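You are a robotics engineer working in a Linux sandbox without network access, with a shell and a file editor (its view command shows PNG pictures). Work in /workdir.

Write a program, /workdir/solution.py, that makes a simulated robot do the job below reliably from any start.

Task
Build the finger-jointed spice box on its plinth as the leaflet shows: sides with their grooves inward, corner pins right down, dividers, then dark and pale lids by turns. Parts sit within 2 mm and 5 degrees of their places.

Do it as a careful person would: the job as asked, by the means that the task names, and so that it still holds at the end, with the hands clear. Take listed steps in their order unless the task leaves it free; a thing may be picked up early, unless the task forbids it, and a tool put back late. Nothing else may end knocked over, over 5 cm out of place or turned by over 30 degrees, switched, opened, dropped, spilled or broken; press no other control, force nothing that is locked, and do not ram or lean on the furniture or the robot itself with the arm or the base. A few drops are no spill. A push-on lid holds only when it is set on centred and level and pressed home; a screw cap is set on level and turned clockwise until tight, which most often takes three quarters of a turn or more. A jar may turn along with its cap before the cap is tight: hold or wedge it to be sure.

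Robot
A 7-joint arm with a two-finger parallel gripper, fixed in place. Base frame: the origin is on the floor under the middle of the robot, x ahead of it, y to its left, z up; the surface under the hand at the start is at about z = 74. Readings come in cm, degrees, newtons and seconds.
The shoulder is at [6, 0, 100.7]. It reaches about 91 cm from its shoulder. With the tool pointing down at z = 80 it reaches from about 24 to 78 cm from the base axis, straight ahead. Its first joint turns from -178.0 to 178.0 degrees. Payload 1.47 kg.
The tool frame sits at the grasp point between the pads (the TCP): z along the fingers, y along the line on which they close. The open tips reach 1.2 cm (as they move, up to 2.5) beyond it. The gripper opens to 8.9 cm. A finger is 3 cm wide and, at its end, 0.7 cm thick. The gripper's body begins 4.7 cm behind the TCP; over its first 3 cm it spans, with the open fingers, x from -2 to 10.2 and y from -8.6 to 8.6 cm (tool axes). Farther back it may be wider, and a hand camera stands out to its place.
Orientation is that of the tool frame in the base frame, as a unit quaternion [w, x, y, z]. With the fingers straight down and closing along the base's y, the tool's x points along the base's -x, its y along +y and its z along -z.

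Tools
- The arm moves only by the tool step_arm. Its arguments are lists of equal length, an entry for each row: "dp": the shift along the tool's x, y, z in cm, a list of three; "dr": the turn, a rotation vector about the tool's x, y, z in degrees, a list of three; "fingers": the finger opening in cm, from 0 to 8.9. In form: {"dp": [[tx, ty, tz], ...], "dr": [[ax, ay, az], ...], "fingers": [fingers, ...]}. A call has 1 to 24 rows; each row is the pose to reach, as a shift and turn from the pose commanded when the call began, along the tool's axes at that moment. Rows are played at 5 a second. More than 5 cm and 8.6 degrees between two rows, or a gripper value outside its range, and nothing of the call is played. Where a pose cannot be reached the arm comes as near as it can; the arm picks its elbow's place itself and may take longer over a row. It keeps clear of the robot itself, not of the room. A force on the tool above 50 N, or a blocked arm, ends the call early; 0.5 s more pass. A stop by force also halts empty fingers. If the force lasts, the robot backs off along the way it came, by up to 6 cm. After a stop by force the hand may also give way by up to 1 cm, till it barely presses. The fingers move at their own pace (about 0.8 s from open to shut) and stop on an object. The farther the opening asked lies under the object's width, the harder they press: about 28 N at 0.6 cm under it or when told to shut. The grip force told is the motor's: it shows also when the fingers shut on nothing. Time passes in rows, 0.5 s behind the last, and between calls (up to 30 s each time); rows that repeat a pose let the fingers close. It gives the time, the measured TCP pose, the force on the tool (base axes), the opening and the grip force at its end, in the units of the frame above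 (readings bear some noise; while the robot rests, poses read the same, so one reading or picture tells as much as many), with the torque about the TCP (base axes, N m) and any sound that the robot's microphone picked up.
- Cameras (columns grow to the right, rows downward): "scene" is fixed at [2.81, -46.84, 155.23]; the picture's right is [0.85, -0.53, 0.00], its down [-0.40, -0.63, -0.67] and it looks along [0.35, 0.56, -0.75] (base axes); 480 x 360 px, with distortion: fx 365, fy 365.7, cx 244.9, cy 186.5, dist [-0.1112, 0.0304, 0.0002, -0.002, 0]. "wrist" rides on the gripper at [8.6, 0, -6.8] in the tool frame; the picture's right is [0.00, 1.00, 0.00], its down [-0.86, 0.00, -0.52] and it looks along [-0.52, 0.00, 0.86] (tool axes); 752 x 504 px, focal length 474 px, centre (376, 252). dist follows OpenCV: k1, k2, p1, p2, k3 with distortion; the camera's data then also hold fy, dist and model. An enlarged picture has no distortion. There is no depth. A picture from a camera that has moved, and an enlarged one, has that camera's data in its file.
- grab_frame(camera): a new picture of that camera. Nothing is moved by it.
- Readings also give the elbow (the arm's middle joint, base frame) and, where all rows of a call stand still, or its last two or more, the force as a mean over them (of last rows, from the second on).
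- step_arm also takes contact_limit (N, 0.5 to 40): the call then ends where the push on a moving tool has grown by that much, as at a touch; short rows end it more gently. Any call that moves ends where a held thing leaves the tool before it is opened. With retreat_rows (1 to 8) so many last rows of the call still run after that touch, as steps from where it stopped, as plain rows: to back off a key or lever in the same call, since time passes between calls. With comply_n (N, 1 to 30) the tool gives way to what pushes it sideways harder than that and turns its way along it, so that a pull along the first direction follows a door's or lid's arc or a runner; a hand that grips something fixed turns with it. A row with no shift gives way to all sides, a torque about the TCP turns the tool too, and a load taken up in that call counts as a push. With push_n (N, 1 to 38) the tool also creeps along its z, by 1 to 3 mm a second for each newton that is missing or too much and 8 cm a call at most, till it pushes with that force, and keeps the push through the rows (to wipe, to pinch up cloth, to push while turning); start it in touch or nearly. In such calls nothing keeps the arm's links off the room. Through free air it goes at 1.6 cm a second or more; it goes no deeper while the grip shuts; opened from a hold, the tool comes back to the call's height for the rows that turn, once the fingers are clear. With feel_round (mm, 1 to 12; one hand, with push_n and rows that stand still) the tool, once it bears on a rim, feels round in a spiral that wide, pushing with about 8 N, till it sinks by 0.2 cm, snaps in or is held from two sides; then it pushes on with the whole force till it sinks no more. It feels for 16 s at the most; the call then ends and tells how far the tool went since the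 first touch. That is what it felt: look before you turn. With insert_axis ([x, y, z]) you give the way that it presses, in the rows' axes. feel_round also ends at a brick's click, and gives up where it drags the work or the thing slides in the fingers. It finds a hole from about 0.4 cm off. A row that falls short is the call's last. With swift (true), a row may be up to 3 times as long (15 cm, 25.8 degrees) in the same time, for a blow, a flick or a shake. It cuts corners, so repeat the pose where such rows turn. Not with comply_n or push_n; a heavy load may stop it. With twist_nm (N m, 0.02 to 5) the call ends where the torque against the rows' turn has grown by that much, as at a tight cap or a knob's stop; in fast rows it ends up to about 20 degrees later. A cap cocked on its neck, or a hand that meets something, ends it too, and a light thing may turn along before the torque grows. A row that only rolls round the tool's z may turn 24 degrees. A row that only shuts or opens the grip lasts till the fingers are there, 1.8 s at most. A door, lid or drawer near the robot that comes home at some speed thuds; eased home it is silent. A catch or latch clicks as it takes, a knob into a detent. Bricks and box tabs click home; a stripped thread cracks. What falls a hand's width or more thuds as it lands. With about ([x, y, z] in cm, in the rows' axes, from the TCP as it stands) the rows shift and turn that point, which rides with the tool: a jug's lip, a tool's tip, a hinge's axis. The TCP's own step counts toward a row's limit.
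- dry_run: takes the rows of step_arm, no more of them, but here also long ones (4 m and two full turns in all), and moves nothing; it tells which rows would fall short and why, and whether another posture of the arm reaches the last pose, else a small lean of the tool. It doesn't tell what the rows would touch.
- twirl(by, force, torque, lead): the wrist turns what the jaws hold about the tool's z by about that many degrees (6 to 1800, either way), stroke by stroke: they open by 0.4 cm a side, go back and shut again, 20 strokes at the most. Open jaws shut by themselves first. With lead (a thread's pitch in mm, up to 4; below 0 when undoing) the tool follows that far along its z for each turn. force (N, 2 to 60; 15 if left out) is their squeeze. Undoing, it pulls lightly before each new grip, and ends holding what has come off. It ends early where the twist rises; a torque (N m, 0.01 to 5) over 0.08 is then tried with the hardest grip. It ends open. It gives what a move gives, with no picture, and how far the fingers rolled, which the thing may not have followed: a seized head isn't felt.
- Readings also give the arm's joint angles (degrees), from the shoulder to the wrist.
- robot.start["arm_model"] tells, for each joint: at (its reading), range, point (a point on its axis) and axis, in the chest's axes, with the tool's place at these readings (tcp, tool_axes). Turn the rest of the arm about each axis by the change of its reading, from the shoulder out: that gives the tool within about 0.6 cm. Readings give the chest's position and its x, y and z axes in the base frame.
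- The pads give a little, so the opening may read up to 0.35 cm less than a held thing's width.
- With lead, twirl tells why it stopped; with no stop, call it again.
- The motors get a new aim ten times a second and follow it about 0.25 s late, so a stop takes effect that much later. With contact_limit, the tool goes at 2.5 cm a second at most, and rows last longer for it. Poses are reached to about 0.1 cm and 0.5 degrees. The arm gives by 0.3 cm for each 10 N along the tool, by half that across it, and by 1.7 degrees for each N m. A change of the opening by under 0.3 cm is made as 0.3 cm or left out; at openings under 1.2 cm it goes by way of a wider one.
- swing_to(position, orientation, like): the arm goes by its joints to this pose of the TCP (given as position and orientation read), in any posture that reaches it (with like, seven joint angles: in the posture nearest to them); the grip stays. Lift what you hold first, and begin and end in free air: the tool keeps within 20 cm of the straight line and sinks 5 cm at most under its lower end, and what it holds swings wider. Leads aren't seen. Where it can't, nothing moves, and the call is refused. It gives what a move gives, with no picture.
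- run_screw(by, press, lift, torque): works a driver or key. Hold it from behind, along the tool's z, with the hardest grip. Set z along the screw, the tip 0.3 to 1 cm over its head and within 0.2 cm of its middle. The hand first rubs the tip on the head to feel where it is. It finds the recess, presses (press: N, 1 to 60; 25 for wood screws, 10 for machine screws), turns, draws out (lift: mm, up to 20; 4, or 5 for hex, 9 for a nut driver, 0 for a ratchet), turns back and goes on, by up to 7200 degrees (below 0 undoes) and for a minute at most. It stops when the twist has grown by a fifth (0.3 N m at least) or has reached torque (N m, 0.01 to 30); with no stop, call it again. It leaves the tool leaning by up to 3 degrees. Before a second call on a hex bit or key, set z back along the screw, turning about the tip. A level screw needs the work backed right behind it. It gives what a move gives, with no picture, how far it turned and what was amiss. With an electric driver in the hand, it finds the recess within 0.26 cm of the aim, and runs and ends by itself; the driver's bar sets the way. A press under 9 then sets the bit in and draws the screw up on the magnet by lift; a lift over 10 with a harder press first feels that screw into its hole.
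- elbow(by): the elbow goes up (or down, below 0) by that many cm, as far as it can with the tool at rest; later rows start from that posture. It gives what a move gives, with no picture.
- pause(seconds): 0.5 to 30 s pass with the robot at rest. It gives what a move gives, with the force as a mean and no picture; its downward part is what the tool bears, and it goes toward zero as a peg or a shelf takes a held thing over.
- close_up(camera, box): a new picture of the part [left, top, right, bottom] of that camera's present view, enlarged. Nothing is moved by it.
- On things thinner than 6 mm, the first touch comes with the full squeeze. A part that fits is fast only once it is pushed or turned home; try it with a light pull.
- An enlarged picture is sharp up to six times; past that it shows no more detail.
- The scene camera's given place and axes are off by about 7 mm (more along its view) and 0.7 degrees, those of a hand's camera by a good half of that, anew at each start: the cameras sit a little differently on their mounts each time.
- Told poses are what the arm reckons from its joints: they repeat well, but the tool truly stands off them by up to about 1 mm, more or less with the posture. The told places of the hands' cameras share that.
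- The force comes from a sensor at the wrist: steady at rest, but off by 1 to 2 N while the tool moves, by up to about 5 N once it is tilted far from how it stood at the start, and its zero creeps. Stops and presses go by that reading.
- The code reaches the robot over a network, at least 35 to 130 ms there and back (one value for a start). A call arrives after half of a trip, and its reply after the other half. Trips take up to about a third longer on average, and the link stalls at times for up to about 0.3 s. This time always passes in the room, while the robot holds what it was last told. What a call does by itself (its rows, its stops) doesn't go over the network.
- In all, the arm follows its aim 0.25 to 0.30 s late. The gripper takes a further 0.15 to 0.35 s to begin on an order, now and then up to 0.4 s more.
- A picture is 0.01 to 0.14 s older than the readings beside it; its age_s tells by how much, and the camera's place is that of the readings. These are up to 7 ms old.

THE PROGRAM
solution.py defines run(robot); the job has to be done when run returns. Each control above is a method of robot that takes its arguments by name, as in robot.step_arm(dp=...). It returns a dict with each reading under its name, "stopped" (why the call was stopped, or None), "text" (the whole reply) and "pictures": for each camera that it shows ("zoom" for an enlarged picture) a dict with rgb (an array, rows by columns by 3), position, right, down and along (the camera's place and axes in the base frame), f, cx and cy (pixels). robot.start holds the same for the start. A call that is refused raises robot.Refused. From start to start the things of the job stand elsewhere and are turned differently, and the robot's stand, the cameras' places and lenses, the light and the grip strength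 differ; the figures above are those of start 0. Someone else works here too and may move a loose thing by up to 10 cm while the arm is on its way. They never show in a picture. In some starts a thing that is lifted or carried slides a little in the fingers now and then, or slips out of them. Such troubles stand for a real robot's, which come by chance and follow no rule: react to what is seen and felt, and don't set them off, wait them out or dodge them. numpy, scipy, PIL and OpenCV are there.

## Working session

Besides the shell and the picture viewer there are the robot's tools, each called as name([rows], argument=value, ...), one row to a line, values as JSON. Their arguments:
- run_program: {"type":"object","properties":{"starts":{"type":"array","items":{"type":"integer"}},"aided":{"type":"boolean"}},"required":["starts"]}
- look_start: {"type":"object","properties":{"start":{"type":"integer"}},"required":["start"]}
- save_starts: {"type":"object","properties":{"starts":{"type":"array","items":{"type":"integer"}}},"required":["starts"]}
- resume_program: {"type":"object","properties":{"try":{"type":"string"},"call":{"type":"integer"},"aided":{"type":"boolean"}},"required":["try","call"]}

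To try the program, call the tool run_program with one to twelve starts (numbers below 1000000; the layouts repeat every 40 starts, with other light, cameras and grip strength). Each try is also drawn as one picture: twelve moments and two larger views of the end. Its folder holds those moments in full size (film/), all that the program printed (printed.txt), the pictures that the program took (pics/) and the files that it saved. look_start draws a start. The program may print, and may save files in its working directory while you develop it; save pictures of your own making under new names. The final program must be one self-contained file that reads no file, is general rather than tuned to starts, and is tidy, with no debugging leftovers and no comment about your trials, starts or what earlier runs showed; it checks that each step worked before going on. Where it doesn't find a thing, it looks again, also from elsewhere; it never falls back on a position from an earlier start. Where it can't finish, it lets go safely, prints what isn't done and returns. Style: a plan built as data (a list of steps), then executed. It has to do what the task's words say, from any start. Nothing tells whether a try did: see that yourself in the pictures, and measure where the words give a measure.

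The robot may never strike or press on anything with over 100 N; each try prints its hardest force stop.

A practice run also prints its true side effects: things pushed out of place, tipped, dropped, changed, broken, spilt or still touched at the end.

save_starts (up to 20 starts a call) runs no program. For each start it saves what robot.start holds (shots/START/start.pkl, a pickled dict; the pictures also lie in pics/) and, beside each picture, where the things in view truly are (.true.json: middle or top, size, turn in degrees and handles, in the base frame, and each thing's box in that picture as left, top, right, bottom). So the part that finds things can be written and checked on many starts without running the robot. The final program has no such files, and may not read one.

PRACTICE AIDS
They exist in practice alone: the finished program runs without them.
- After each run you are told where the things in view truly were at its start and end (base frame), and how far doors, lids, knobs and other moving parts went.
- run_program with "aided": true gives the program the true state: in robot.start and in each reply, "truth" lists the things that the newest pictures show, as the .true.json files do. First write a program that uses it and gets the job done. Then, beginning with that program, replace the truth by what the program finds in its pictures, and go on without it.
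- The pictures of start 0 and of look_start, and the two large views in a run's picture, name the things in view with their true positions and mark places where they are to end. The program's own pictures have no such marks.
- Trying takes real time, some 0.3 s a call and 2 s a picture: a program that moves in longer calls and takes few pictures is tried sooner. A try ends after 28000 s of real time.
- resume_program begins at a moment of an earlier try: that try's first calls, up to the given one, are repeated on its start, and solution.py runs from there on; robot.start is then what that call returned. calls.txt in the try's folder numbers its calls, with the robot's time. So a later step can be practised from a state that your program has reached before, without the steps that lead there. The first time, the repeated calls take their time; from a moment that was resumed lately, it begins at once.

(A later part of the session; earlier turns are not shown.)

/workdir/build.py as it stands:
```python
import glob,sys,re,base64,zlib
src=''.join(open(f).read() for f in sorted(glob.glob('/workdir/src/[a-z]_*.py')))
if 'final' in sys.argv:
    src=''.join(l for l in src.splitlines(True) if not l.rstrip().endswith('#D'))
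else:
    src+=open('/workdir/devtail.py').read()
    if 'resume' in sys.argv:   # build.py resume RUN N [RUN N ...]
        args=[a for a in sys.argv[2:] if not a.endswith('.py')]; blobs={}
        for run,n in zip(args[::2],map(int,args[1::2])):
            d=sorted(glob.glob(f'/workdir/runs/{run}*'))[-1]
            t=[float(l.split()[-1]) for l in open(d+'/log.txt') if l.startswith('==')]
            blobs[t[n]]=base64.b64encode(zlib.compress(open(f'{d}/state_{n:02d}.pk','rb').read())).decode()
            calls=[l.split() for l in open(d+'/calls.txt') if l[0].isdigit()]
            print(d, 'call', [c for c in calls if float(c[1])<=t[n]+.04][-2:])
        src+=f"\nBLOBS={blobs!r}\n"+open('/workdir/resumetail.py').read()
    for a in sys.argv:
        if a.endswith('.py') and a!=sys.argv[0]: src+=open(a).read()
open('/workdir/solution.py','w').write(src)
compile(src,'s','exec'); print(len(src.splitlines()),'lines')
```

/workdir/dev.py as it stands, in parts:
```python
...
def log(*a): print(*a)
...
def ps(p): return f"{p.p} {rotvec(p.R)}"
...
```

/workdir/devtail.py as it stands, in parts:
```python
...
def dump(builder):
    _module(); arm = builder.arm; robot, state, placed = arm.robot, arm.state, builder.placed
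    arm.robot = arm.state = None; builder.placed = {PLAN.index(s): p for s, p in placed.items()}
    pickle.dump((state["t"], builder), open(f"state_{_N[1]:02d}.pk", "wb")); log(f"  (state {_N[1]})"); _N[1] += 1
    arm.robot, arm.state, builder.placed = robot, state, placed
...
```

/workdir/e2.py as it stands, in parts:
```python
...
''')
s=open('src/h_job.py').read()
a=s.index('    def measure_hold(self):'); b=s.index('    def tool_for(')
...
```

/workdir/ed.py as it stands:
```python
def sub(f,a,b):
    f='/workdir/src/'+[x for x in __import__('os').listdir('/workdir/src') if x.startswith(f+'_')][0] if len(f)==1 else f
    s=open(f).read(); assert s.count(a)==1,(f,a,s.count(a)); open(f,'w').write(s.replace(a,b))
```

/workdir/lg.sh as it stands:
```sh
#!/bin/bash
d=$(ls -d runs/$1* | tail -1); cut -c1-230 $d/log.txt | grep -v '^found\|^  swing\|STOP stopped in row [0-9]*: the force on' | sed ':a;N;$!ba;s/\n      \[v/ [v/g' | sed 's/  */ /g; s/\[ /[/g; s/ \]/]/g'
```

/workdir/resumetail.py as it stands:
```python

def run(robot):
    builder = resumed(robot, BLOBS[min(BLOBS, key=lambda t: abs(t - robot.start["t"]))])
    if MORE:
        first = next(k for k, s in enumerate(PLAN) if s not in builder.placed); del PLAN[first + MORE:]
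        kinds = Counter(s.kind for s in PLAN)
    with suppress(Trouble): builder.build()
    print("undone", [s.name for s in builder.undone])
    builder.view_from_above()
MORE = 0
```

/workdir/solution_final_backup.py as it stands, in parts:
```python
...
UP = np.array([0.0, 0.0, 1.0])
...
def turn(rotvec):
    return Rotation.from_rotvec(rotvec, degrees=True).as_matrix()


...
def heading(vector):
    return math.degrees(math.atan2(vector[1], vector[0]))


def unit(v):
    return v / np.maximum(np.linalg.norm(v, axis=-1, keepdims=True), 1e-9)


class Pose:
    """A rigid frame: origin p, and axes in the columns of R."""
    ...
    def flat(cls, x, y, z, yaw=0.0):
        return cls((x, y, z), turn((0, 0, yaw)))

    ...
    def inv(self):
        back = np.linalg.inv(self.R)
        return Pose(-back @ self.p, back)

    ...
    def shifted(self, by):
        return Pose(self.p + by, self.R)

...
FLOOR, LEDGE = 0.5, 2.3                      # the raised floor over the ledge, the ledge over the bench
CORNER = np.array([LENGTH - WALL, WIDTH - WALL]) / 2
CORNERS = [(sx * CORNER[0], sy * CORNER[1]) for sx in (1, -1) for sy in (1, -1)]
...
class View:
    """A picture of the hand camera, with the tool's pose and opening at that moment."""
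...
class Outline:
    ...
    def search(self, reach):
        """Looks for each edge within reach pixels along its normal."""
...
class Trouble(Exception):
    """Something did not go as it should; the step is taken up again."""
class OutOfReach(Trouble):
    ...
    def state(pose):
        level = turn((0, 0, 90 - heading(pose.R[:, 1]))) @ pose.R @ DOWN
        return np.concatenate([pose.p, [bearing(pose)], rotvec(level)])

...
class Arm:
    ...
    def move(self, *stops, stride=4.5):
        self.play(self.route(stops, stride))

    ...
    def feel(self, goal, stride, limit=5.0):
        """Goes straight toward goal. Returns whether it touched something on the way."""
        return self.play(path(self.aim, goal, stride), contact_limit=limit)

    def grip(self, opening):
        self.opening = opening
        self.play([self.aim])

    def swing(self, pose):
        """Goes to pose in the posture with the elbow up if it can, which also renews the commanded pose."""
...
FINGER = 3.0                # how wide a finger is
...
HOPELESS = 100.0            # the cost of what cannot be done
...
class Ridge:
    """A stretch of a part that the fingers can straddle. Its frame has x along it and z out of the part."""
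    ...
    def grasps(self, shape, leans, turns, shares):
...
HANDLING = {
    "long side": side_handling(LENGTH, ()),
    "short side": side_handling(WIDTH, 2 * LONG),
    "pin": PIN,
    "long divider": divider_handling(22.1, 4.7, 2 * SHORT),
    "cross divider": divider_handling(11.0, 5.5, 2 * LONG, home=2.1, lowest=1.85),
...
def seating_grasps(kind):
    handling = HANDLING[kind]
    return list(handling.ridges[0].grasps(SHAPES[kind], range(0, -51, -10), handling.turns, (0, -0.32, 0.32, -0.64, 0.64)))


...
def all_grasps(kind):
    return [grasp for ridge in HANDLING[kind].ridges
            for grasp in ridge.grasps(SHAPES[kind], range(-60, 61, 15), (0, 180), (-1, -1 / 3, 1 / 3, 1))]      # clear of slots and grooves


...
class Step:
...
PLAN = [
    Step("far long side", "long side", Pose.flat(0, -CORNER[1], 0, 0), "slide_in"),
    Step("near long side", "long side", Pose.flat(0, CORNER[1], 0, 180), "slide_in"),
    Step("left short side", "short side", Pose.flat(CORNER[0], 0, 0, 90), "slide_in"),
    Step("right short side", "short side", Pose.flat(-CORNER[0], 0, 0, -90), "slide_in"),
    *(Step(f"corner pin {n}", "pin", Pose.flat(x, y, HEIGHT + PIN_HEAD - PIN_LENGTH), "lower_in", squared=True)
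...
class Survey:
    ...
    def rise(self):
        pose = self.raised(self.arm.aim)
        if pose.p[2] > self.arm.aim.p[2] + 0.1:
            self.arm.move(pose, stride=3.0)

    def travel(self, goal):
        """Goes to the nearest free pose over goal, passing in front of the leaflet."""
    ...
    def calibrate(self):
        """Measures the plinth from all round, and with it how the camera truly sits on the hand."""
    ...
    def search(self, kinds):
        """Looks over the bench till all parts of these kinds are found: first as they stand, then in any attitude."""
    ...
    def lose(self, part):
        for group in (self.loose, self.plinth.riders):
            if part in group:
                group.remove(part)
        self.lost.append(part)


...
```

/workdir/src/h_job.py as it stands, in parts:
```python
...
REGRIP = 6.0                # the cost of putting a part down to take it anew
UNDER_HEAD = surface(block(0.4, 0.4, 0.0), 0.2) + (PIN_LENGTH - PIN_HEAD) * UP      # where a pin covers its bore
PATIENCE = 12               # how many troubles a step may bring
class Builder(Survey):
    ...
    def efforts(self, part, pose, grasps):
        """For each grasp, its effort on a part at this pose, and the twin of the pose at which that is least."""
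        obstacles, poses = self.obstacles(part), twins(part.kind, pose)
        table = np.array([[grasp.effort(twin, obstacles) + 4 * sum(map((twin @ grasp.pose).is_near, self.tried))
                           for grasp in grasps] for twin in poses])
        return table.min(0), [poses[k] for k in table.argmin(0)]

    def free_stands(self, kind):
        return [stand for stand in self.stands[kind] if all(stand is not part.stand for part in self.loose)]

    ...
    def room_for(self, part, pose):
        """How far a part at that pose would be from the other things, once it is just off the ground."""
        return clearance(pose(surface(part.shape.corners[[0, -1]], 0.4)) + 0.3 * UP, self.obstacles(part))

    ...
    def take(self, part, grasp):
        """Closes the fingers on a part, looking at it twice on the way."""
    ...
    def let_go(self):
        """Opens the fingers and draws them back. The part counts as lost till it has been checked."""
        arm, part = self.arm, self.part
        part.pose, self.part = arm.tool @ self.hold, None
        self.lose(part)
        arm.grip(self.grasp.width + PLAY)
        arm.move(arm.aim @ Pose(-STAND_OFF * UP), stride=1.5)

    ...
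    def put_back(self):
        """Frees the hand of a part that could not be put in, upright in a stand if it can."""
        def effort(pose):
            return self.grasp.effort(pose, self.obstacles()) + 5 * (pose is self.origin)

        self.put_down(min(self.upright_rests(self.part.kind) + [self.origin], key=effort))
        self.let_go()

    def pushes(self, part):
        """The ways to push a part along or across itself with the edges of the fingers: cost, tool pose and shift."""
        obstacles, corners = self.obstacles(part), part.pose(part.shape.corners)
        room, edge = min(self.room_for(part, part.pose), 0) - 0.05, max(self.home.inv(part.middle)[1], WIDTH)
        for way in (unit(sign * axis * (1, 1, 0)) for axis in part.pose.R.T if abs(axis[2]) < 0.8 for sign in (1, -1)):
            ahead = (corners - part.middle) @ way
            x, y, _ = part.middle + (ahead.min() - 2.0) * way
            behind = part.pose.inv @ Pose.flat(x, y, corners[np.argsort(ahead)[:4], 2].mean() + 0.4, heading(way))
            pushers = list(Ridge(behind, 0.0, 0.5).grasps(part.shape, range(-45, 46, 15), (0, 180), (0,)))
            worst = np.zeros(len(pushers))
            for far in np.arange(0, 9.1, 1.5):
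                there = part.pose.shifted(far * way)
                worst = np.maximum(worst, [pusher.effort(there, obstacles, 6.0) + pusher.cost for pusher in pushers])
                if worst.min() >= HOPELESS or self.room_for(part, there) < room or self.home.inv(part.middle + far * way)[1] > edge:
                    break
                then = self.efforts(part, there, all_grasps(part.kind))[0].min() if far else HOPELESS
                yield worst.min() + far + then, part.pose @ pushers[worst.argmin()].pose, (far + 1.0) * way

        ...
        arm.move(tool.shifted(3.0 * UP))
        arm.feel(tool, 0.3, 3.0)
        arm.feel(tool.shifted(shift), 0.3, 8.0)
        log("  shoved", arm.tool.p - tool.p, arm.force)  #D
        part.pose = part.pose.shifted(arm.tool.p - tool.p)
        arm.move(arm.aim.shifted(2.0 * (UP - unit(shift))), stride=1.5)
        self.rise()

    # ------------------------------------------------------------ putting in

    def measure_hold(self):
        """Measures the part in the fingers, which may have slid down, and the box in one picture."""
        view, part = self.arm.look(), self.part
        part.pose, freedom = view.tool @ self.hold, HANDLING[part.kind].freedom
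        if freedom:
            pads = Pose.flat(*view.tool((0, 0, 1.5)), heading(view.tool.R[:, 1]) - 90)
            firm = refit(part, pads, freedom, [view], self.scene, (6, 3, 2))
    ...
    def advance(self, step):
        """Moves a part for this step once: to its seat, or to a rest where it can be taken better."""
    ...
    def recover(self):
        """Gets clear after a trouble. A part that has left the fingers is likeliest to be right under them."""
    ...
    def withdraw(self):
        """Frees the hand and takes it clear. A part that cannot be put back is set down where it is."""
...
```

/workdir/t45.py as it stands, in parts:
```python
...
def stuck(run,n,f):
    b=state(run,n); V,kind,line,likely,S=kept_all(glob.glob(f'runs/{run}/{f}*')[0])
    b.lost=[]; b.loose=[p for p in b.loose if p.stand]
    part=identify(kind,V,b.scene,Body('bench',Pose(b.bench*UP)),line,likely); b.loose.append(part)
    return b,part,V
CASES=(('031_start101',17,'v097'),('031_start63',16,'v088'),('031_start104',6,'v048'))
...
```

View /workdir/pics/a.png

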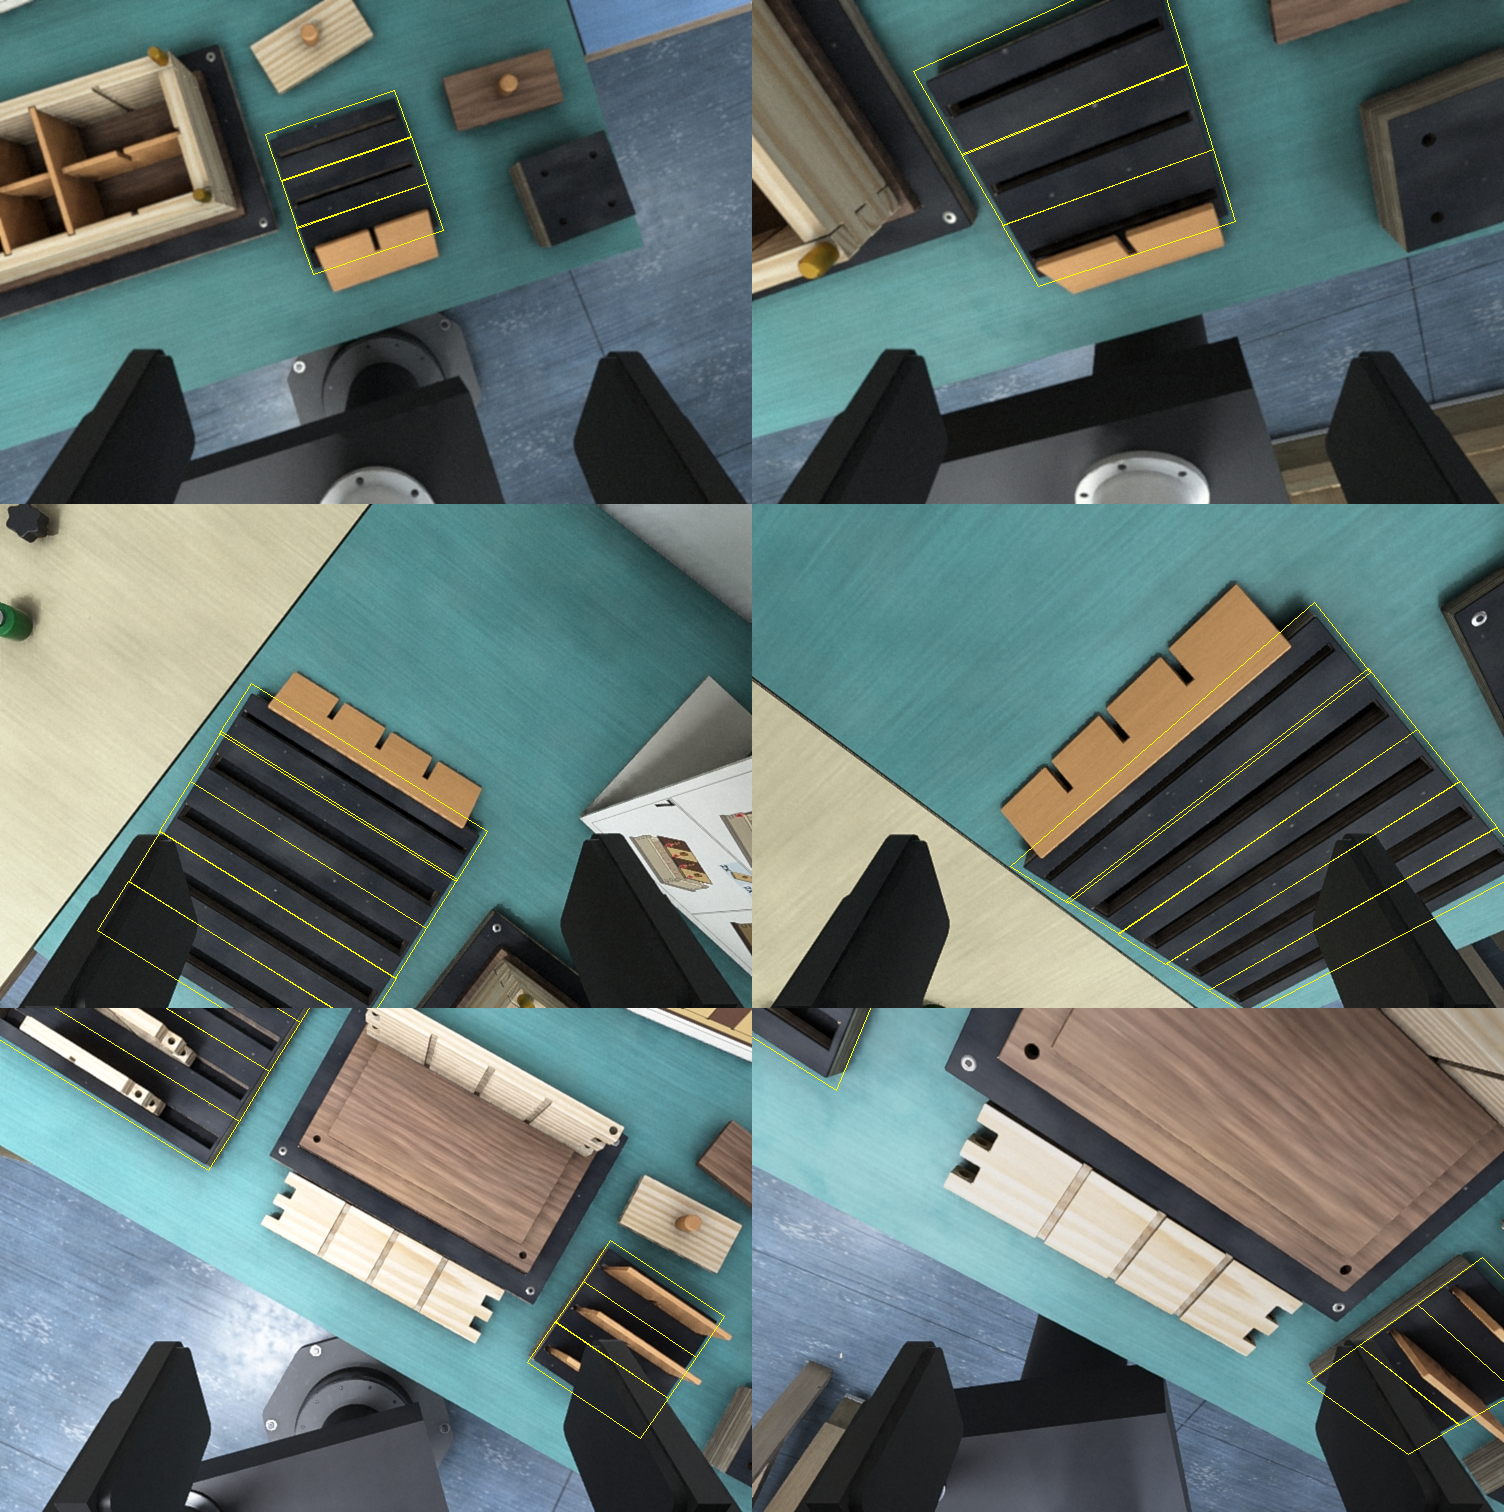

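```bash
cd /workdir && export OMP_NUM_THREADS=1 && cat > e5.py <<'EOF'
from ed import sub
s=open('src/h_job.py').read()
a=s.index("    def pushes(self, part):"); b=s.index("    # ------------------------------------------------------------ putting in")
new='''    def pushers(self, part, way):
        """Poses of the shut fingers, in a part's frame, with their edges just behind it."""
        corners = part.pose(part.shape.corners)
        ahead = (corners - part.middle) @ way
        x, y, _ = part.middle + (ahead.min() - FINGER / 2 - RUN_UP) * way
        behind = part.pose.inv @ Pose.flat(x, y, corners[np.argsort(ahead)[:4], 2].mean() + 0.45, heading(way))
        return list(Ridge(behind, 0.0, 0.5).grasps(part.shape, range(-45, 46, 15), (0, 180), (0,)))

    def push_efforts(self, part, pose, pushers):
        obstacles = self.obstacles(part)
        return np.array([pusher.cost + pusher.effort(pose, obstacles, 6.0) + 15 * sum(map((part.pose @ pusher.pose).is_near, self.tried))
                         for pusher in pushers])

    def uprighting_pushes(self, part):
        """A board that leans on a rack stands up against it when its foot is pushed in. Yields cost, pusher and shift."""
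        slope = part.pose.R[:, 2] * np.sign(part.pose.R[2, 2])
        if part.kind.endswith(("side", "divider")) and 0.2 < slope[2] < 0.98:
            way = unit(slope * (1, 1, 0))
            pushers = self.pushers(part, way)
            for cost, pusher in zip(self.push_efforts(part, part.pose, pushers), pushers):
                yield cost, pusher, way * (RUN_UP + RACK_TOP * (slope @ way) / slope[2])

    def sliding_pushes(self, part):
        """The pushes along or across a part that keep it among the other things. Yields cost, pusher and shift."""
        things = [body.pose(body.shape.corners) for body in self.scene if body not in self.fixtures]
        spread, room = self.home.inv(np.vstack(things)), min(self.room_for(part, part.pose), 0) - 0.05
        ways = [unit(sign * axis * (1, 1, 0)) for axis in part.pose.R.T if abs(axis[2]) < 0.72 for sign in (1, -1)]
        for way, veer in itertools.product(ways, (0, 25, -25)):
            pushers, worst = self.pushers(part, way), 0
            for far in np.arange(0, 15.1, 1.5):
                shift = far * turn((0, 0, veer)) @ way
                there, middle = part.pose.shifted(shift), self.home.inv(part.middle + shift)
                worst = np.maximum(worst, self.push_efforts(part, there, pushers))
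                if worst.min() >= HOPELESS or self.room_for(part, there) < room or ((middle < spread.min(0)) | (middle > spread.max(0))).any():
                    break
                if far > 2:
                    then = min(self.efforts(part, there, all_grasps(part.kind))[0].min(), 40)
                    yield worst.min() + far + abs(veer) / 5 + then, pushers[worst.argmin()], shift + 2 * RUN_UP * way

    def shove(self, part):
        """Pushes a part that cannot be taken as it lies, so that there is room for the fingers."""
        pushes = [] if part.stand else [*self.uprighting_pushes(part), *self.sliding_pushes(part)]
        cost, pusher, shift = min(pushes, key=lambda push: push[0], default=(HOPELESS, None, None))
        self.lose(part)
        if cost >= HOPELESS:
            raise Trouble(f"the {part.kind} cannot be taken as it lies")
        arm, tool = self.arm, part.pose @ pusher.pose
        log("  shove", cost, ps(tool), shift)  #D
        self.tried.append(tool)
        arm.opening = 0.0
        self.travel(tool)
        arm.swing(arm.aim)
        arm.move(tool.shifted(2.0 * UP))
        if arm.feel(tool.shifted(-0.3 * UP), 0.1, 2.5):
            arm.move(arm.aim.shifted(0.12 * UP))
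        log("  behind", arm.tool.p - tool.p, arm.force)  #D
        arm.feel(arm.aim.shifted(shift), 0.15, 4.0)
        log("  shoved", arm.tool.p - tool.p, arm.force)  #D
        part.pose = part.pose.shifted((arm.tool.p - tool.p) * (1, 1, 0))
        arm.move(arm.aim.shifted(-unit(shift)), stride=0.2)
        self.rise()

'''
open('src/h_job.py','w').write(s[:a]+new+s[b:])
sub('h','''UNDER_HEAD =''','''RUN_UP = 0.5                # how far behind a part a push begins
UNDER_HEAD =''')
sub('b','''CORNER = np.array''','''RACK_TOP = 1.8
CORNER = np.array''')
EOF
python3 e5.py; cat > t46.py <<'EOF'
from t45 import *
import time
for c in CASES:
    b,part,V=stuck(*c); t=time.time()
    U=sorted(b.uprighting_pushes(part),key=lambda p:p[0]); P=sorted(b.sliding_pushes(part),key=lambda p:p[0]); print(c,time.time()-t, b.tried and len(b.tried))
    for c,p,sh in U[:3]+P[:5]: print('  ',round(c,1),ps(part.pose@p.pose),b.home.R.T@sh)
EOF
python3 t46.py
```

```text
  identify [(0.95, 0.65), (0.95, 0.65), (0.95, 0.65), (0.95, 0.65), (0.95, 0.65)]
('031_start101', 17, 'v097') 4.6119771003723145 []
   3.1 [27.933 -8.669 76.542] [-179.99    -1.907    0.   ] [ 0.069 -3.026 -0.   ]
   4.9 [27.752 -8.673 76.844] [178.293   1.889 -23.473] [ 0.069 -3.026 -0.   ]
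   8.3 [28.115 -8.666 76.844] [-178.293   -1.889  -23.473] [ 0.069 -3.026 -0.   ]
   46.1 [36.712 -8.483 79.734] [-179.99    -1.907    0.   ] [-0.091  3.999  0.   ]
   47.6 [36.712 -8.483 79.734] [-179.99    -1.907    0.   ] [-0.126  5.499  0.   ]
   51.1 [36.712 -8.483 79.734] [-179.99    -1.907    0.   ] [1.183 3.747 0.   ]
   51.1 [36.712 -8.483 79.734] [-179.99    -1.907    0.   ] [-1.352  3.689  0.   ]
   52.6 [36.712 -8.483 79.734] [-179.99    -1.907    0.   ] [1.785 5.12  0.   ]
  identify [(0.9, 0.77), (0.9, 0.77), (0.9, 0.77), (0.9, 0.77), (0.9, 0.77)]
('031_start63', 16, 'v088') 1.9945592880249023 []
   3.2 [61.059 39.753 76.581] [179.781   8.884   0.   ] [-0.416  4.309  0.   ]
   4.9 [61.239 39.771 76.882] [-177.515   -8.772  -23.37 ] [-0.416  4.309  0.   ]
   7.2 [60.895 39.737 76.99 ] [-172.257   -8.512  -46.156] [-0.416  4.309  0.   ]
   46.2 [52.611 38.916 78.58 ] [179.781   8.884   0.   ] [ 0.385 -3.981 -0.   ]
   47.7 [52.611 38.916 78.58 ] [179.781   8.884   0.   ] [ 0.529 -5.474 -0.   ]
   49.2 [52.611 38.916 78.58 ] [179.781   8.884   0.   ] [ 0.673 -6.968 -0.   ]
   50.7 [52.611 38.916 78.58 ] [179.781   8.884   0.   ] [ 0.818 -8.461 -0.   ]
   51.2 [52.611 38.916 78.58 ] [179.781   8.884   0.   ] [ 1.62 -3.58 -0.  ]
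  identify [(0.95, 0.77), (0.95, 0.77), (0.95, 0.77), (0.95, 0.77), (0.95, 0.77)]
  level 0.9548591881858777 0.9510340469687246 0.625035159753513
('031_start104', 6, 'v048') 6.4223363399505615 6
   11.5 [ 6.363 48.512 77.128] [ -68.182 -166.587    0.   ] [-3.73   1.236  0.   ]
   11.6 [26.542 28.67  77.128] [ -68.182 -166.587    0.   ] [ 3.708  1.299 -0.   ]
   13.0 [ 6.363 48.512 77.128] [ -68.182 -166.587    0.   ] [-5.094  1.859  0.   ]
   13.1 [26.542 28.67  77.128] [ -68.182 -166.587    0.   ] [ 5.062  1.945 -0.   ]
   14.6 [26.542 28.67  77.128] [ -68.182 -166.587    0.   ] [ 6.416  2.59  -0.   ]
```

```bash
cd /workdir && cat > leantest.py <<'EOF'

def _truth(kind):
    name = {"pin": "pin", "long side": "long finger", "short side": "short finger"}.get(kind, kind)
    return [(x["centre"], x.get("yaw"), x.get("tilt")) for x in View.truth or [] if name in x["name"]]
_again = Builder.find_again
def find_again(self, part):
    _again(self, part); log("  truth", _truth(part.kind))
Builder.find_again = find_again
class Done(Exception): pass
def back_home(self, goal):
    self.put_back(); raise Done
Builder.back_home = back_home
def trial(self, kind):
    arm = self.arm
    step = Step("test " + kind, kind, next(s.seat for s in PLAN if s.kind == kind), "back_home")
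    parts = [p for p in self.loose if p.kind == kind]
    options = []
    for part in parts:
        if kind.endswith("divider"):
            for s in (1, -1):
                goals = [part.pose @ Pose((0, s * 5.3, -0.1), turn((s * 42, 0, 0)))]
                for g in goals:
                    if self.room_for(part, g) > 0: options.append((part, g))
        elif kind == "long side":
            for yaw, s in ((0, 1), (180, -1)):
                options.append((part, self.home @ Pose((0, 10.4, -LEDGE + 0.7), turn((0, 0, yaw)) @ turn((-s * 35, 0, 0)))))
        else:
            for yaw in range(0, 360, 45):
                options.append((part, self.home @ Pose((0, 14.0, -LEDGE + 0.3), turn((0, 0, yaw)) @ turn((0, 35, 0)))))
    best = []
    for part, goal in options:
        obstacles = self.obstacles(part)
        for g in seating_grasps(kind):
            best.append((g.effort(part.pose, obstacles) + g.effort(goal, obstacles) + g.cost, part, goal, g))
    if not best: return
    cost, part, goal, grasp = min(best, key=lambda b: b[0])
    log("== TRIAL", kind, cost, ps(goal), arm.state["t"]); dump(self)
    if cost >= HOPELESS: return
    self.take(part, grasp)
    self.travel(goal @ self.hold.inv); arm.feel(goal @ self.hold.inv, 0.4, 4.0)
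    arm.grip(grasp.width + 2.5); self.let_go(); self.rise()
    for n in range(7):
        log("==", step.name, arm.state["t"]); dump(self)
        try: self.advance(step)
        except Done:
            log("DONE", kind, n); break
        except Trouble as t:
            log("TROUBLE", t)
            with suppress(Trouble): self.recover()
    self.tried.clear()
    if self.part: self.put_back()
    for p in self.lost: self.loose.append(p); p.stand = self.free_stands(p.kind) and min(self.free_stands(p.kind), key=lambda s: math.dist(s.pose.p, p.pose.p)) or None
    self.lost.clear()
def run(robot):
    b = Builder(robot); b.calibrate(); b.search(HANDLING)
    for kind in ("long divider", "cross divider", "long side", "pin"):
        try: trial(b, kind)
        except Trouble as t:
            log("TRIAL TROUBLE", t)
            with suppress(Trouble): b.recover()
    b.withdraw()
EOF
python3 build.py leantest.py
```

```text
1912 lines
```

run_program(starts=[101,63,104,96], aided=true)

```text
start 101: the program ran to its end; ended at 461 s after 222 calls; force stops 0; side effects: none; picture: runs/032_start101/film.png
truly, at the start (base frame, cm): long finger-jointed side middle [45.1, 47.1, 77.4], turned 85.0 degrees; short finger-jointed side middle [33.7, 48.1, 77.4], turned 85.0 degrees; long finger-jointed side middle [50.7, 46.7, 77.4], turned 85.0 degrees; short finger-jointed side middle [39.4, 47.6, 77.4], turned 85.0 degrees; long divider middle [56.2, 46.2, 76.7], turned -95.0 degrees; cross divider middle [34.7, -8.4, 77.1], turned -89.0 degrees; cross divider middle [39.5, -8.3, 77.1], turned -89.0 degrees; cross divider middle [44.3, -8.2, 77.1], turned -89.0 degrees; brass corner pin middle [29.9, -25.5, 78.8], turned -86.0 degrees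; brass corner pin middle [34.7, -25.2, 78.8], turned -86.0 degrees; brass corner pin middle [30.2, -30.3, 78.8], turned -86.0 degrees; brass corner pin middle [35.0, -30.0, 78.8], turned -86.0 degrees; walnut bay lid middle [64.2, -7.4, 75.6], turned -92.0 degrees; pine bay lid middle [53.9, -8.5, 75.6], turned -76.0 degrees; walnut bay lid middle [43.7, -24.9, 75.6], turned 88.0 degrees; pine bay lid middle [62.1, -22.7, 75.6], turned -1.0 degrees
truly, at the end (base frame, cm): long finger-jointed side middle [45.0, 47.1, 77.4], turned 85.0 degrees; short finger-jointed side middle [33.7, 48.1, 77.4], turned 85.0 degrees; long finger-jointed side middle [50.7, 46.7, 77.4], turned 85.0 degrees; short finger-jointed side middle [39.4, 47.6, 77.4], turned 85.0 degrees; long divider middle [56.2, 46.2, 76.7], turned -95.0 degrees; cross divider middle [34.7, -8.4, 77.1], turned -89.0 degrees; cross divider middle [39.5, -8.3, 77.1], turned -89.0 degrees; cross divider middle [44.3, -8.2, 77.1], turned -89.0 degrees; brass corner pin middle [29.9, -25.6, 78.8], turned -86.0 degrees; brass corner pin middle [34.7, -25.2, 78.8], turned -86.0 degrees; brass corner pin middle [30.4, -30.3, 78.8], turned 89.0 degrees; brass corner pin middle [35.1, -30.0, 78.8], turned -86.0 degrees; walnut bay lid middle [64.2, -7.4, 75.6], turned -92.0 degrees; pine bay lid middle [53.9, -8.5, 75.6], turned -76.0 degrees; walnut bay lid middle [43.7, -24.9, 75.6], turned 88.0 degrees; pine bay lid middle [62.1, -22.7, 75.6], turned -1.0 degrees

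start 63: the program ran to its end; ended at 611 s after 284 calls; force stops 0; side effects: spice pin2 on the floor; picture: runs/032_start63/film.png
truly, at the start (base frame, cm): long finger-jointed side middle [41.9, 37.9, 77.4], turned 95.0 degrees; short finger-jointed side middle [30.5, 36.8, 77.4], turned 95.0 degrees; long finger-jointed side middle [47.5, 38.4, 77.4], turned 95.0 degrees; short finger-jointed side middle [36.2, 37.4, 77.4], turned 95.0 degrees; long divider middle [53.0, 39.0, 76.7], turned -85.0 degrees; cross divider middle [25.3, -20.8, 77.1], turned -76.0 degrees; cross divider middle [30.0, -19.6, 77.1], turned -76.0 degrees; cross divider middle [34.6, -18.5, 77.1], turned -76.0 degrees; walnut bay lid middle [54.7, -18.4, 75.6], turned -80.0 degrees; pine bay lid middle [45.9, -18.5, 75.6], turned -85.0 degrees; walnut bay lid middle [44.0, -34.7, 75.6], turned -91.0 degrees; pine bay lid middle [60.3, -37.0, 75.6], turned 113.0 degrees; walnut plinth middle [41.8, 5.3, 75.8], turned -90.0 degrees; leaflet middle [71.5, -2.7, 87.3], turned -95.0 degrees; small slotted board middle [30.0, -19.6, 74.9], turned -76.0 degrees
truly, at the end (base frame, cm): long finger-jointed side middle [41.9, 37.9, 77.4], turned 95.0 degrees; short finger-jointed side middle [30.5, 36.8, 77.4], turned 95.0 degrees; long finger-jointed side middle [28.4, 6.4, 75.5], turned -101.0 degrees; short finger-jointed side middle [36.2, 37.4, 77.4], turned 95.0 degrees; long divider middle [53.0, 39.0, 76.7], turned -85.0 degrees; cross divider middle [25.3, -20.8, 77.1], turned -76.0 degrees; cross divider middle [30.0, -19.6, 77.1], turned -76.0 degrees; cross divider middle [34.6, -18.5, 77.1], turned -76.0 degrees; brass corner pin middle [31.9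, -32.5, 78.8], turned -104.0 degrees; brass corner pin middle [36.6, -33.6, 78.8], turned -104.0 degrees; brass corner pin middle [35.6, -38.4, 78.8], turned -103.0 degrees; walnut bay lid middle [54.7, -18.4, 75.6], turned -80.0 degrees; pine bay lid middle [45.9, -18.5, 75.6], turned -85.0 degrees; walnut bay lid middle [44.0, -34.7, 75.6], turned -91.0 degrees; pine bay lid middle [60.3, -37.0, 75.6], turned 113.0 degrees; drilled pin block middle [33.7, -35.4, 75.8], turned -104.0 degrees

start 104: the program ran to its end; ended at 309 s after 156 calls; force stops 0; side effects: none; picture: runs/032_start104/film.png
truly, at the start (base frame, cm): long finger-jointed side middle [3.8, 71.1, 77.4], turned 133.0 degrees; short finger-jointed side middle [-4.6, 63.4, 77.4], turned 133.0 degrees; long finger-jointed side middle [8.0, 75.0, 77.4], turned 133.0 degrees; short finger-jointed side middle [-0.4, 67.2, 77.4], turned 133.0 degrees; long divider middle [12.0, 78.7, 76.7], turned -47.0 degrees; cross divider middle [33.7, 21.4, 77.1], turned -50.0 degrees; cross divider middle [37.3, 24.5, 77.1], turned -50.0 degrees; cross divider middle [41.0, 27.6, 77.1], turned -50.0 degrees; brass corner pin middle [44.7, 10.6, 78.8], turned -44.0 degrees; brass corner pin middle [48.0, 14.0, 78.8], turned -44.0 degrees; brass corner pin middle [48.1, 7.3, 78.8], turned -44.0 degrees; brass corner pin middle [51.5, 10.7, 78.8], turned -44.0 degrees; walnut bay lid middle [54.5, 36.5, 75.6], turned -54.0 degrees; pine bay lid middle [45.8, 33.9, 75.6], turned -43.0 degrees; walnut bay lid middle [56.7, 20.3, 75.6], turned 158.0 degrees; pine bay lid middle [69.7, 32.9, 75.6], turned -137.0 degrees
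truly, at the end (base frame, cm): long finger-jointed side middle [24.1, 37.5, 76.7], turned 143.0 degrees; short finger-jointed side middle [-4.6, 63.4, 77.4], turned 133.0 degrees; long finger-jointed side middle [8.0, 75.0, 77.4], turned 133.0 degrees; short finger-jointed side middle [-0.4, 67.2, 77.4], turned 133.0 degrees; long divider middle [12.0, 78.7, 76.7], turned -47.0 degrees; cross divider middle [33.7, 21.4, 77.1], turned -50.0 degrees; cross divider middle [37.3, 24.5, 77.1], turned -50.0 degrees; cross divider middle [41.0, 27.6, 77.1], turned -50.0 degrees; brass corner pin middle [44.7, 10.6, 78.8], turned -44.0 degrees; brass corner pin middle [48.1, 14.0, 78.9], turned -170.0 degrees; brass corner pin middle [48.1, 7.2, 78.8], turned -44.0 degrees; brass corner pin middle [51.4, 10.7, 78.8], turned -44.0 degrees; walnut bay lid middle [54.5, 36.5, 75.6], turned -54.0 degrees; pine bay lid middle [45.8, 33.9, 75.6], turned -43.0 degrees; walnut bay lid middle [56.7, 20.3, 75.6], turned 158.0 degrees; pine bay lid middle [69.7, 32.9, 75.6], turned -137.0 degrees

start 96: the program ran to its end; ended at 357 s after 180 calls; force stops 0; side effects: none; picture: runs/032_start96/film.png
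truly, at the start (base frame, cm): long finger-jointed side middle [53.5, 52.0, 77.4], turned 98.0 degrees; short finger-jointed side middle [42.2, 50.4, 77.4], turned 98.0 degrees; long finger-jointed side middle [59.2, 52.8, 77.4], turned 98.0 degrees; short finger-jointed side middle [47.9, 51.2, 77.4], turned 98.0 degrees; long divider middle [64.6, 53.5, 76.7], turned -82.0 degrees; cross divider middle [39.0, -4.3, 77.1], turned -94.0 degrees; cross divider middle [43.8, -4.6, 77.1], turned -94.0 degrees; cross divider middle [48.6, -5.0, 77.1], turned -94.0 degrees; brass corner pin middle [46.7, -17.8, 78.8], turned -90.0 degrees; brass corner pin middle [51.5, -17.8, 78.8], turned -90.0 degrees; brass corner pin middle [46.7, -22.6, 78.8], turned -90.0 degrees; brass corner pin middle [51.5, -22.6, 78.8], turned -90.0 degrees; walnut bay lid middle [70.2, -5.3, 75.6], turned -96.0 degrees; pine bay lid middle [55.3, -7.2, 75.6], turned -90.0 degrees; walnut bay lid middle [62.8, -20.7, 75.6], turned 70.0 degrees; pine bay lid middle [83.8, -22.7, 75.6], turned -107.0 degrees
truly, at the end (base frame, cm): long finger-jointed side middle [43.1, 20.3, 74.7], turned 91.0 degrees; long finger-jointed side middle [59.2, 52.7, 77.4], turned 98.0 degrees; long divider middle [64.6, 53.5, 76.7], turned -82.0 degrees; cross divider middle [39.0, -4.3, 77.1], turned -94.0 degrees; cross divider middle [43.8, -4.6, 77.1], turned -94.0 degrees; cross divider middle [48.6, -5.0, 77.1], turned -94.0 degrees; brass corner pin middle [46.7, -17.8, 78.8], turned -90.0 degrees; brass corner pin middle [51.5, -17.8, 78.8], turned -90.0 degrees; brass corner pin middle [46.7, -22.6, 78.8], turned 113.0 degrees; brass corner pin middle [51.5, -22.6, 78.8], turned -90.0 degrees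; pine bay lid middle [55.3, -7.2, 75.6], turned -90.0 degrees; walnut bay lid middle [62.8, -20.7, 75.6], turned 70.0 degrees; pine bay lid middle [83.8, -22.7, 75.6], turned -107.0 degrees; drilled pin block middle [49.1, -20.2, 75.8], turned -90.0 degrees; small slotted board middle [43.8, -4.6, 74.9], turned -94.0 degrees; bobbin middle [65.8, -46.3, 75.6], turned -90.0 degrees
```

```bash
cd /workdir; for r in 032_start101 032_start63 032_start104 032_start96; do echo $r; ./lg.sh $r | cut -c1-200 | grep -v "sight\|(state"; done
```

```text
032_start101
calibrated [46.81 15.2 76.14] [-0. 0. 90.] [-0.2 0.11 0.68] [0.4 -0.1 -0.2] 0.973 [v001] [v002] [v003] [v004]
== TRIAL long divider 105.717 [61.52 45.71 74.2] [-33.8 -31.1 81.1] 74.0
== TRIAL cross divider 100.364 [29.33 -8.47 74.16] [32.6 33.2 86.5] 74.0
== TRIAL long side 7.502 [36.41 15.21 74.54] [-27.4 -27.4 86.9] 74.0
 gripped 1.4 27.9 [-0.6 -0.4 0.6] [v007]
== test long side 109.4
 examine long side [32.83 15.2 73.84] [v008]
 identify [(0.87, 0.54), (0.87, 0.54), (0.87, 0.54), (0.87, 0.54), (0.34, 0.29)]
 level 0.874 0.864 0.81
 truth [([32.9, 15.2, 74.7], 90.0, 90), ([50.7, 46.7, 77.4], 85.0, 0)]
choice 32.7 False [35.95 15.15 74.61] [-69.4 -69.1 69.1] grasp [-2.82 -2.6 3.] [-87.8 23.5 -23.5] 6.0 goal [44.6 41.23 86.49] [72.7 67.2 -72.8]
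 gripped 5.98 27.4 [0.1 0.7 -0.8] [v011]
 put down 0 1.416 [-2.3 -0.4 0.1] 5.98
 put down 0.1 0.026 [-1.8 0.1 0.5] 5.98
== test long side 192.5
 examine long side [44.33 38.16 73.84] [v012]
 identify [(0.86, 0.2), (0.86, 0.2), (0.86, 0.2), (0.86, 0.2), (0.86, 0.2)]
 level 0.864 0.864 0.019
 truth [([44.3, 38.3, 86.5], -4.0, 90), ([50.7, 46.7, 77.4], 85.0, 0)]
choice 11.0 True [44.54 41.27 86.44] [72.7 67. -72.7] grasp [-0.61 0. 6.62] [173.9 -0. 46.6] 1.4 goal [0. -5.9 0.] [0. 0. -0.]
 gripped 1.4 28.2 [0.1 0.6 -1.7] [v015]
 put down 0 -0.057 [-0.6 -0.3 1.1] 1.4
DONE long side 1
== TRIAL pin 2.855 [32.81 15.21 74.14] [27.4 27.4 -87.] 270.9
 gripped 1.08 28.4 [-0.3 0.3 0.2] [v018]
== test pin 314.9
 examine pin [32.82 9.88 73.84] [v019]
 identify [(0.82, 0.47), (0.82, 0.5), (0.81, 0.46), (0.79, 0.5), (0.34, -0.06)]
 level 0.823 0.764 1.701
 truth [([29.9, -25.5, 78.8], -86.0, 0), ([34.7, -25.2, 78.8], -86.0, 0), ([32.8, 13.3, 74.5], -180.0, 88), ([35.0, -30.0, 78.8], -86.0, 0), ([53.9, -8.5, 75.6], -76.0, 0), ([62.1, -22.7, 75.6], -1.0,
choice 16.0 False [32.86 17.54 74.25] [67.6 -68.7 70.2] grasp [2.55 0. 8.11] [155.9 -0. -90.] 1.1 goal [30.28 -30.33 74.42] [0.2 0.1 -60.]
 gripped 1.08 28.2 [-0.7 1. -0.3] [v022]
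 put down 0 3.097 [1.2 0.8 -1.1] 1.08
 put down 0.1 3.127 [1. 0.9 -0.7] 1.08
 put down -0.1 0.127 [1.1 1.2 -0.8] 1.08
== test pin 396.3
 examine pin [30.46 -30.72 73.84] [v023]
 identify [(0.93, 0.05), (0.93, 0.04), (0.94, 0.04), (0.93, 0.04), (0.93, 0.12)]
 level 0.931 0.839 2.383
 truth [([29.9, -25.6, 78.8], -86.0, 0), ([34.7, -25.2, 78.8], -86.0, 0), ([30.3, -30.4, 78.9], 42.0, 2), ([35.0, -30.0, 78.8], -86.0, 0), ([53.9, -8.5, 75.6], -76.0, 0), ([62.1, -22.7, 75.6], -1.0, 0
choice 0.1 True [30.4 -30.56 74.46] [0. -0. 132.6] grasp [-0. 0. 9.82] [0. 180. 0.] 1.1 goal [11.45 5.9 -0.9] [0. 0. 120.]
 gripped 1.08 27.7 [-0.2 0.8 0.] [v026]
 put down 0 -0.019 [-0.3 0.4 0.7] 1.08
DONE pin 1
032_start63
calibrated [41.73 5.34 76.22] [0. -0. 90.2] [-0.09 0.38 0.21] [-0.2 0. 0.1] 0.983 [v001] [v002] [v003]
== TRIAL long divider 103.876 [58.18 39.6 74.23] [-31.6 -34.9 90.9] 70.7
== TRIAL cross divider 100.146 [20.12 -21.98 74.23] [29.6 37.9 98.7] 70.7
== TRIAL long side 14.173 [31.33 5.31 74.62] [27.4 -27.4 -86.8] 70.7
 gripped 1.4 27.3 [0.3 0. 0.2] [v006]
TRIAL TROUBLE a pose was out of reach
 SOUND : thud stopped in row 5: the held thing 
 STOP stopped in row 5: the held thing left th [-0.1 0.1 -0.2] 0.0
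== TRIAL pin 2.532 [27.73 5.3 74.22] [27.4 27.4 -86.8] 108.0
 gripped 1.09 28.1 [-0.2 -0.1 0.3] [v009]
 SOUND : thud, thud
== test pin 147.9
 examine pin [27.73 2.84 76.19] [v010]
 identify [(0.16, -1.72), (0.13, -1.72), (0.11, -1.72), (0.11, -1.72), (0.14, 0.22)]
 examine pin [27.73 2.84 76.19] [v011]
 identify [(0.1, -1.72), (0.13, -1.72), (0.11, -1.73), (0.23, -1.72), (0.18, 0.16)]
 examine pin [27.73 2.84 76.19] [v012]
 identify [(0.09, -1.72), (0.12, -1.72), (0.16, -1.72), (0.17, -1.72), (0.17, 0.21)]
 truth [([45.9, -18.5, 75.6], -85.0, 0), ([60.3, -37.0, 75.6], 113.0, 0), ([33.7, -35.4, 75.8], -103.0, 0)] [v013] [v014] [v015] [v016] [v017] [v018] [v019] [v020] [v021] [v022] [v023]
 examine long side [17.81 26.66 73.92] [v024]
 identify [(0.27, -0.07), (0.15, -2.22), (0.08, -0.21), (0.17, -2.1)]
 UNWIND [87.0, 71.1, -2.0, 34.8, 118.3, -66.3, -84.6]
 examine long side [44.54 66.36 73.92] [v025]
 identify [(0.04, -1.38), (0.04, -1.38), (0.04, -1.38), (0.04, -1.38)] [v026]
 examine long side [16.71 -17.89 73.92] [v027]
 identify [(0.1, -2.17), (0.12, -0.13), (0.11, -0.16), (0.07, -0.01)]
 examine long side [27.2 -3.66 73.92] [v028]
 identify [(0.37, -1.79), (0.31, -1.73), (0.6, 0.38), (0.29, 0.3)] [v029]
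 examine long side [29.48 14.18 73.92] [v030]
 identify [(0.97, 0.45), (0.97, 0.45), (0.97, 0.45), (0.97, 0.45)] [v031] [v032] [v033] [v034] [v035] [v036] [v037]
choice 0.0 True [35.49 -38.21 74.51] [0. 0. 120.] grasp [-0. 0. 9.82] [0. 180. 0.] 1.1 goal [11.45 5.9 -0.9] [0. -0. 120.]
 gripped 1.09 27.7 [-0.4 -0.5 0.5] [v040]
 put down 0 0.006 [-0.6 -0.4 0.8] 1.09
DONE pin 0
032_start104
calibrated [25.66 47.44 76.39] [-0. -0. 134.9] [-0.17 0.48 -0.3] [0.3 -0.5 0.4] 0.9 [v001] [v002] [v003] [v004]
== TRIAL long divider 120.054 [15.75 82.12 74.36] [-21.1 -48.1 125.3] 73.5
== TRIAL cross divider 100.439 [29.44 17.97 74.39] [21.9 47.3 123.2] 73.5
== TRIAL long side 9.538 [18.29 40.1 74.79] [-17. -40.9 129.8] 73.5
 gripped 1.41 27.9 [0.1 0.1 0.1] [v007]
TRIAL TROUBLE a pose was out of reach
== TRIAL pin 13.672 [15.74 37.56 74.39] [27.4 27.4 -87.] 105.8
 SOUND : thud
 gripped 1.08 28.0 [0. -0.1 -0.1] [v010]
== test pin 140.9
 examine pin [15.69 37.29 74.09] [v011]
 identify [(0.25, -1.78), (0.24, -1.77), (0.25, 0.29), (0.22, -1.68), (0.36, -0.11)]
 examine pin [15.68 35.16 75.85] [v012]
 identify [(0.4, 0.4), (0.13, 0.39), (0.73, 0.48), (0.12, -1.74), (0.31, -0.1)]
 level 0.731 0.69 1.114
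 truth [([44.7, 10.6, 78.8], -44.0, 0), ([15.8, 35.5, 74.5], -178.0, 88), ([48.1, 7.2, 78.8], -44.0, 0), ([51.5, 10.7, 78.8], -44.0, 0), ([45.8, 33.9, 75.6], -43.0, 0), ([69.7, 32.9, 75.6], -137.0, 0)
choice 24.7 False [15.67 39.79 74.42] [68.2 -68.6 69.3] grasp [2.55 0. 8.11] [155.9 -0. -90.] 1.1 goal [47.98 14.11 74.68] [0. -0.1 60.]
 gripped 1.08 28.1 [-0.1 -0.2 0.1] [v015]
 put down 0 -0.032 [0.2 -0.4 0.3] 1.08
== test pin 244.4
 examine pin [47.85 14.06 74.09] [v016]
 identify [(0.97, 0.05), (0.97, 0.04), (0.98, 0.04), (0.98, 0.04), (0.95, 0.11)]
 level 0.948 0.948 0.291
 truth [([44.7, 10.6, 78.8], -44.0, 0), ([48.0, 14.0, 78.8], -154.0, 0), ([48.1, 7.2, 78.8], -44.0, 0), ([51.4, 10.7, 78.8], -44.0, 0), ([45.8, 33.9, 75.6], -43.0, 0), ([69.7, 32.9, 75.6], -137.0, 0)]
choice 0.0 True [47.85 14.08 74.68] [0. 0. -159.2] grasp [-0. 0. 9.82] [0. 180. 0.] 1.1 goal [11.45 5.9 -0.9] [-0. -0. 120.]
 gripped 1.08 27.8 [-0.2 -0.2 0.2] [v019]
 put down 0 -0.008 [-0.1 0. 0.6] 1.08
DONE pin 1
032_start96
calibrated [56.67 20.27 76.15] [0. 0. 90.] [0.2 -0.03 -0.07] [-0. 0. 0.5] 0.979 [v001] [v002] [v003]
== TRIAL long divider 130.194 [69.77 54.22 74.11] [-31.1 -35.7 92.9] 65.8
== TRIAL cross divider 100.434 [33.64 -3.9 74.16] [33.7 31.4 81.8] 65.8
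== TRIAL long side 8.857 [46.27 20.28 74.55] [-27.4 -27.4 86.9] 65.8
 gripped 1.4 28.7 [0.6 0. 0.] [v006]
== test long side 99.1
 examine long side [42.95 20.31 73.85] [v007]
 identify [(0.93, 0.53), (0.93, 0.53), (0.93, 0.53), (0.93, 0.53), (0.38, 0.35)]
 level 0.932 0.932 0.108
 truth [([43.1, 20.3, 74.7], 91.0, 90), ([59.2, 52.8, 77.4], 98.0, 0)]
choice 5.6 True [59.07 52.75 74.21] [0. 0. 97.8] grasp [-0.61 0. 6.62] [173.9 -0. 46.6] 1.4 goal [0. -5.9 0.] [-0. 0. 0.]
 gripped 1.4 27.6 [0.3 -0.3 0.4] [v010]
 put down 0 0.017 [-0.2 -0.6 0.7] 1.4
DONE long side 0
== TRIAL pin 8.578 [42.67 20.28 74.15] [40.9 16.9 -129.9] 175.1
 gripped 1.08 28.0 [0.4 -0.1 0.] [v013]
== test pin 217.5
 examine pin [35.54 18.23 73.85] [v014]
 identify [(0.86, 0.5), (0.86, 0.48), (0.87, 0.49), (0.87, 0.5), (0.21, -0.25)]
 level 0.869 0.8 2.562
 truth [([46.7, -17.8, 78.8], -90.0, 0), ([51.5, -17.8, 78.8], -90.0, 0), ([37.1, 21.3, 74.5], 161.0, 88), ([51.5, -22.6, 78.8], -90.0, 0), ([55.3, -7.2, 75.6], -90.0, 0), ([83.8, -22.7, 75.6], -107.0
choice 15.8 False [39. 25.15 74.15] [48.2 -77.5 49.] grasp [2.44 0. 8.49] [166.3 -0. -68.9] 1.1 goal [46.72 -22.57 74.38] [0.1 0.1 -90.1]
 gripped 1.08 28.1 [0.3 0.2 0.7] [v017]
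 put down 0 0.128 [0.3 0.3 1.5] 1.08
== test pin 293.3
 examine pin [46.55 -22.55 73.85] [v018]
 identify [(0.96, 0.04), (0.95, 0.13), (0.96, 0.13), (0.97, 0.04), (0.94, 0.12)]
 level 0.958 0.951 0.573
 truth [([46.7, -17.8, 78.8], -90.0, 0), ([51.5, -17.8, 78.8], -90.0, 0), ([46.7, -22.6, 78.8], 77.0, 0), ([51.5, -22.6, 78.8], -90.0, 0), ([55.3, -7.2, 75.6], -90.0, 0), ([83.8, -22.7, 75.6], -107.0,
choice 0.1 True [46.6 -22.59 74.44] [0. -0. 144.] grasp [-0. 0. 9.82] [0. 180. 0.] 1.1 goal [11.45 5.9 -0.9] [-0. 0. 120.]
 gripped 1.08 27.5 [0.6 0.2 0.3] [v021]
 put down 0 -0.007 [0.2 0.2 0.4] 1.08
DONE pin 1
```

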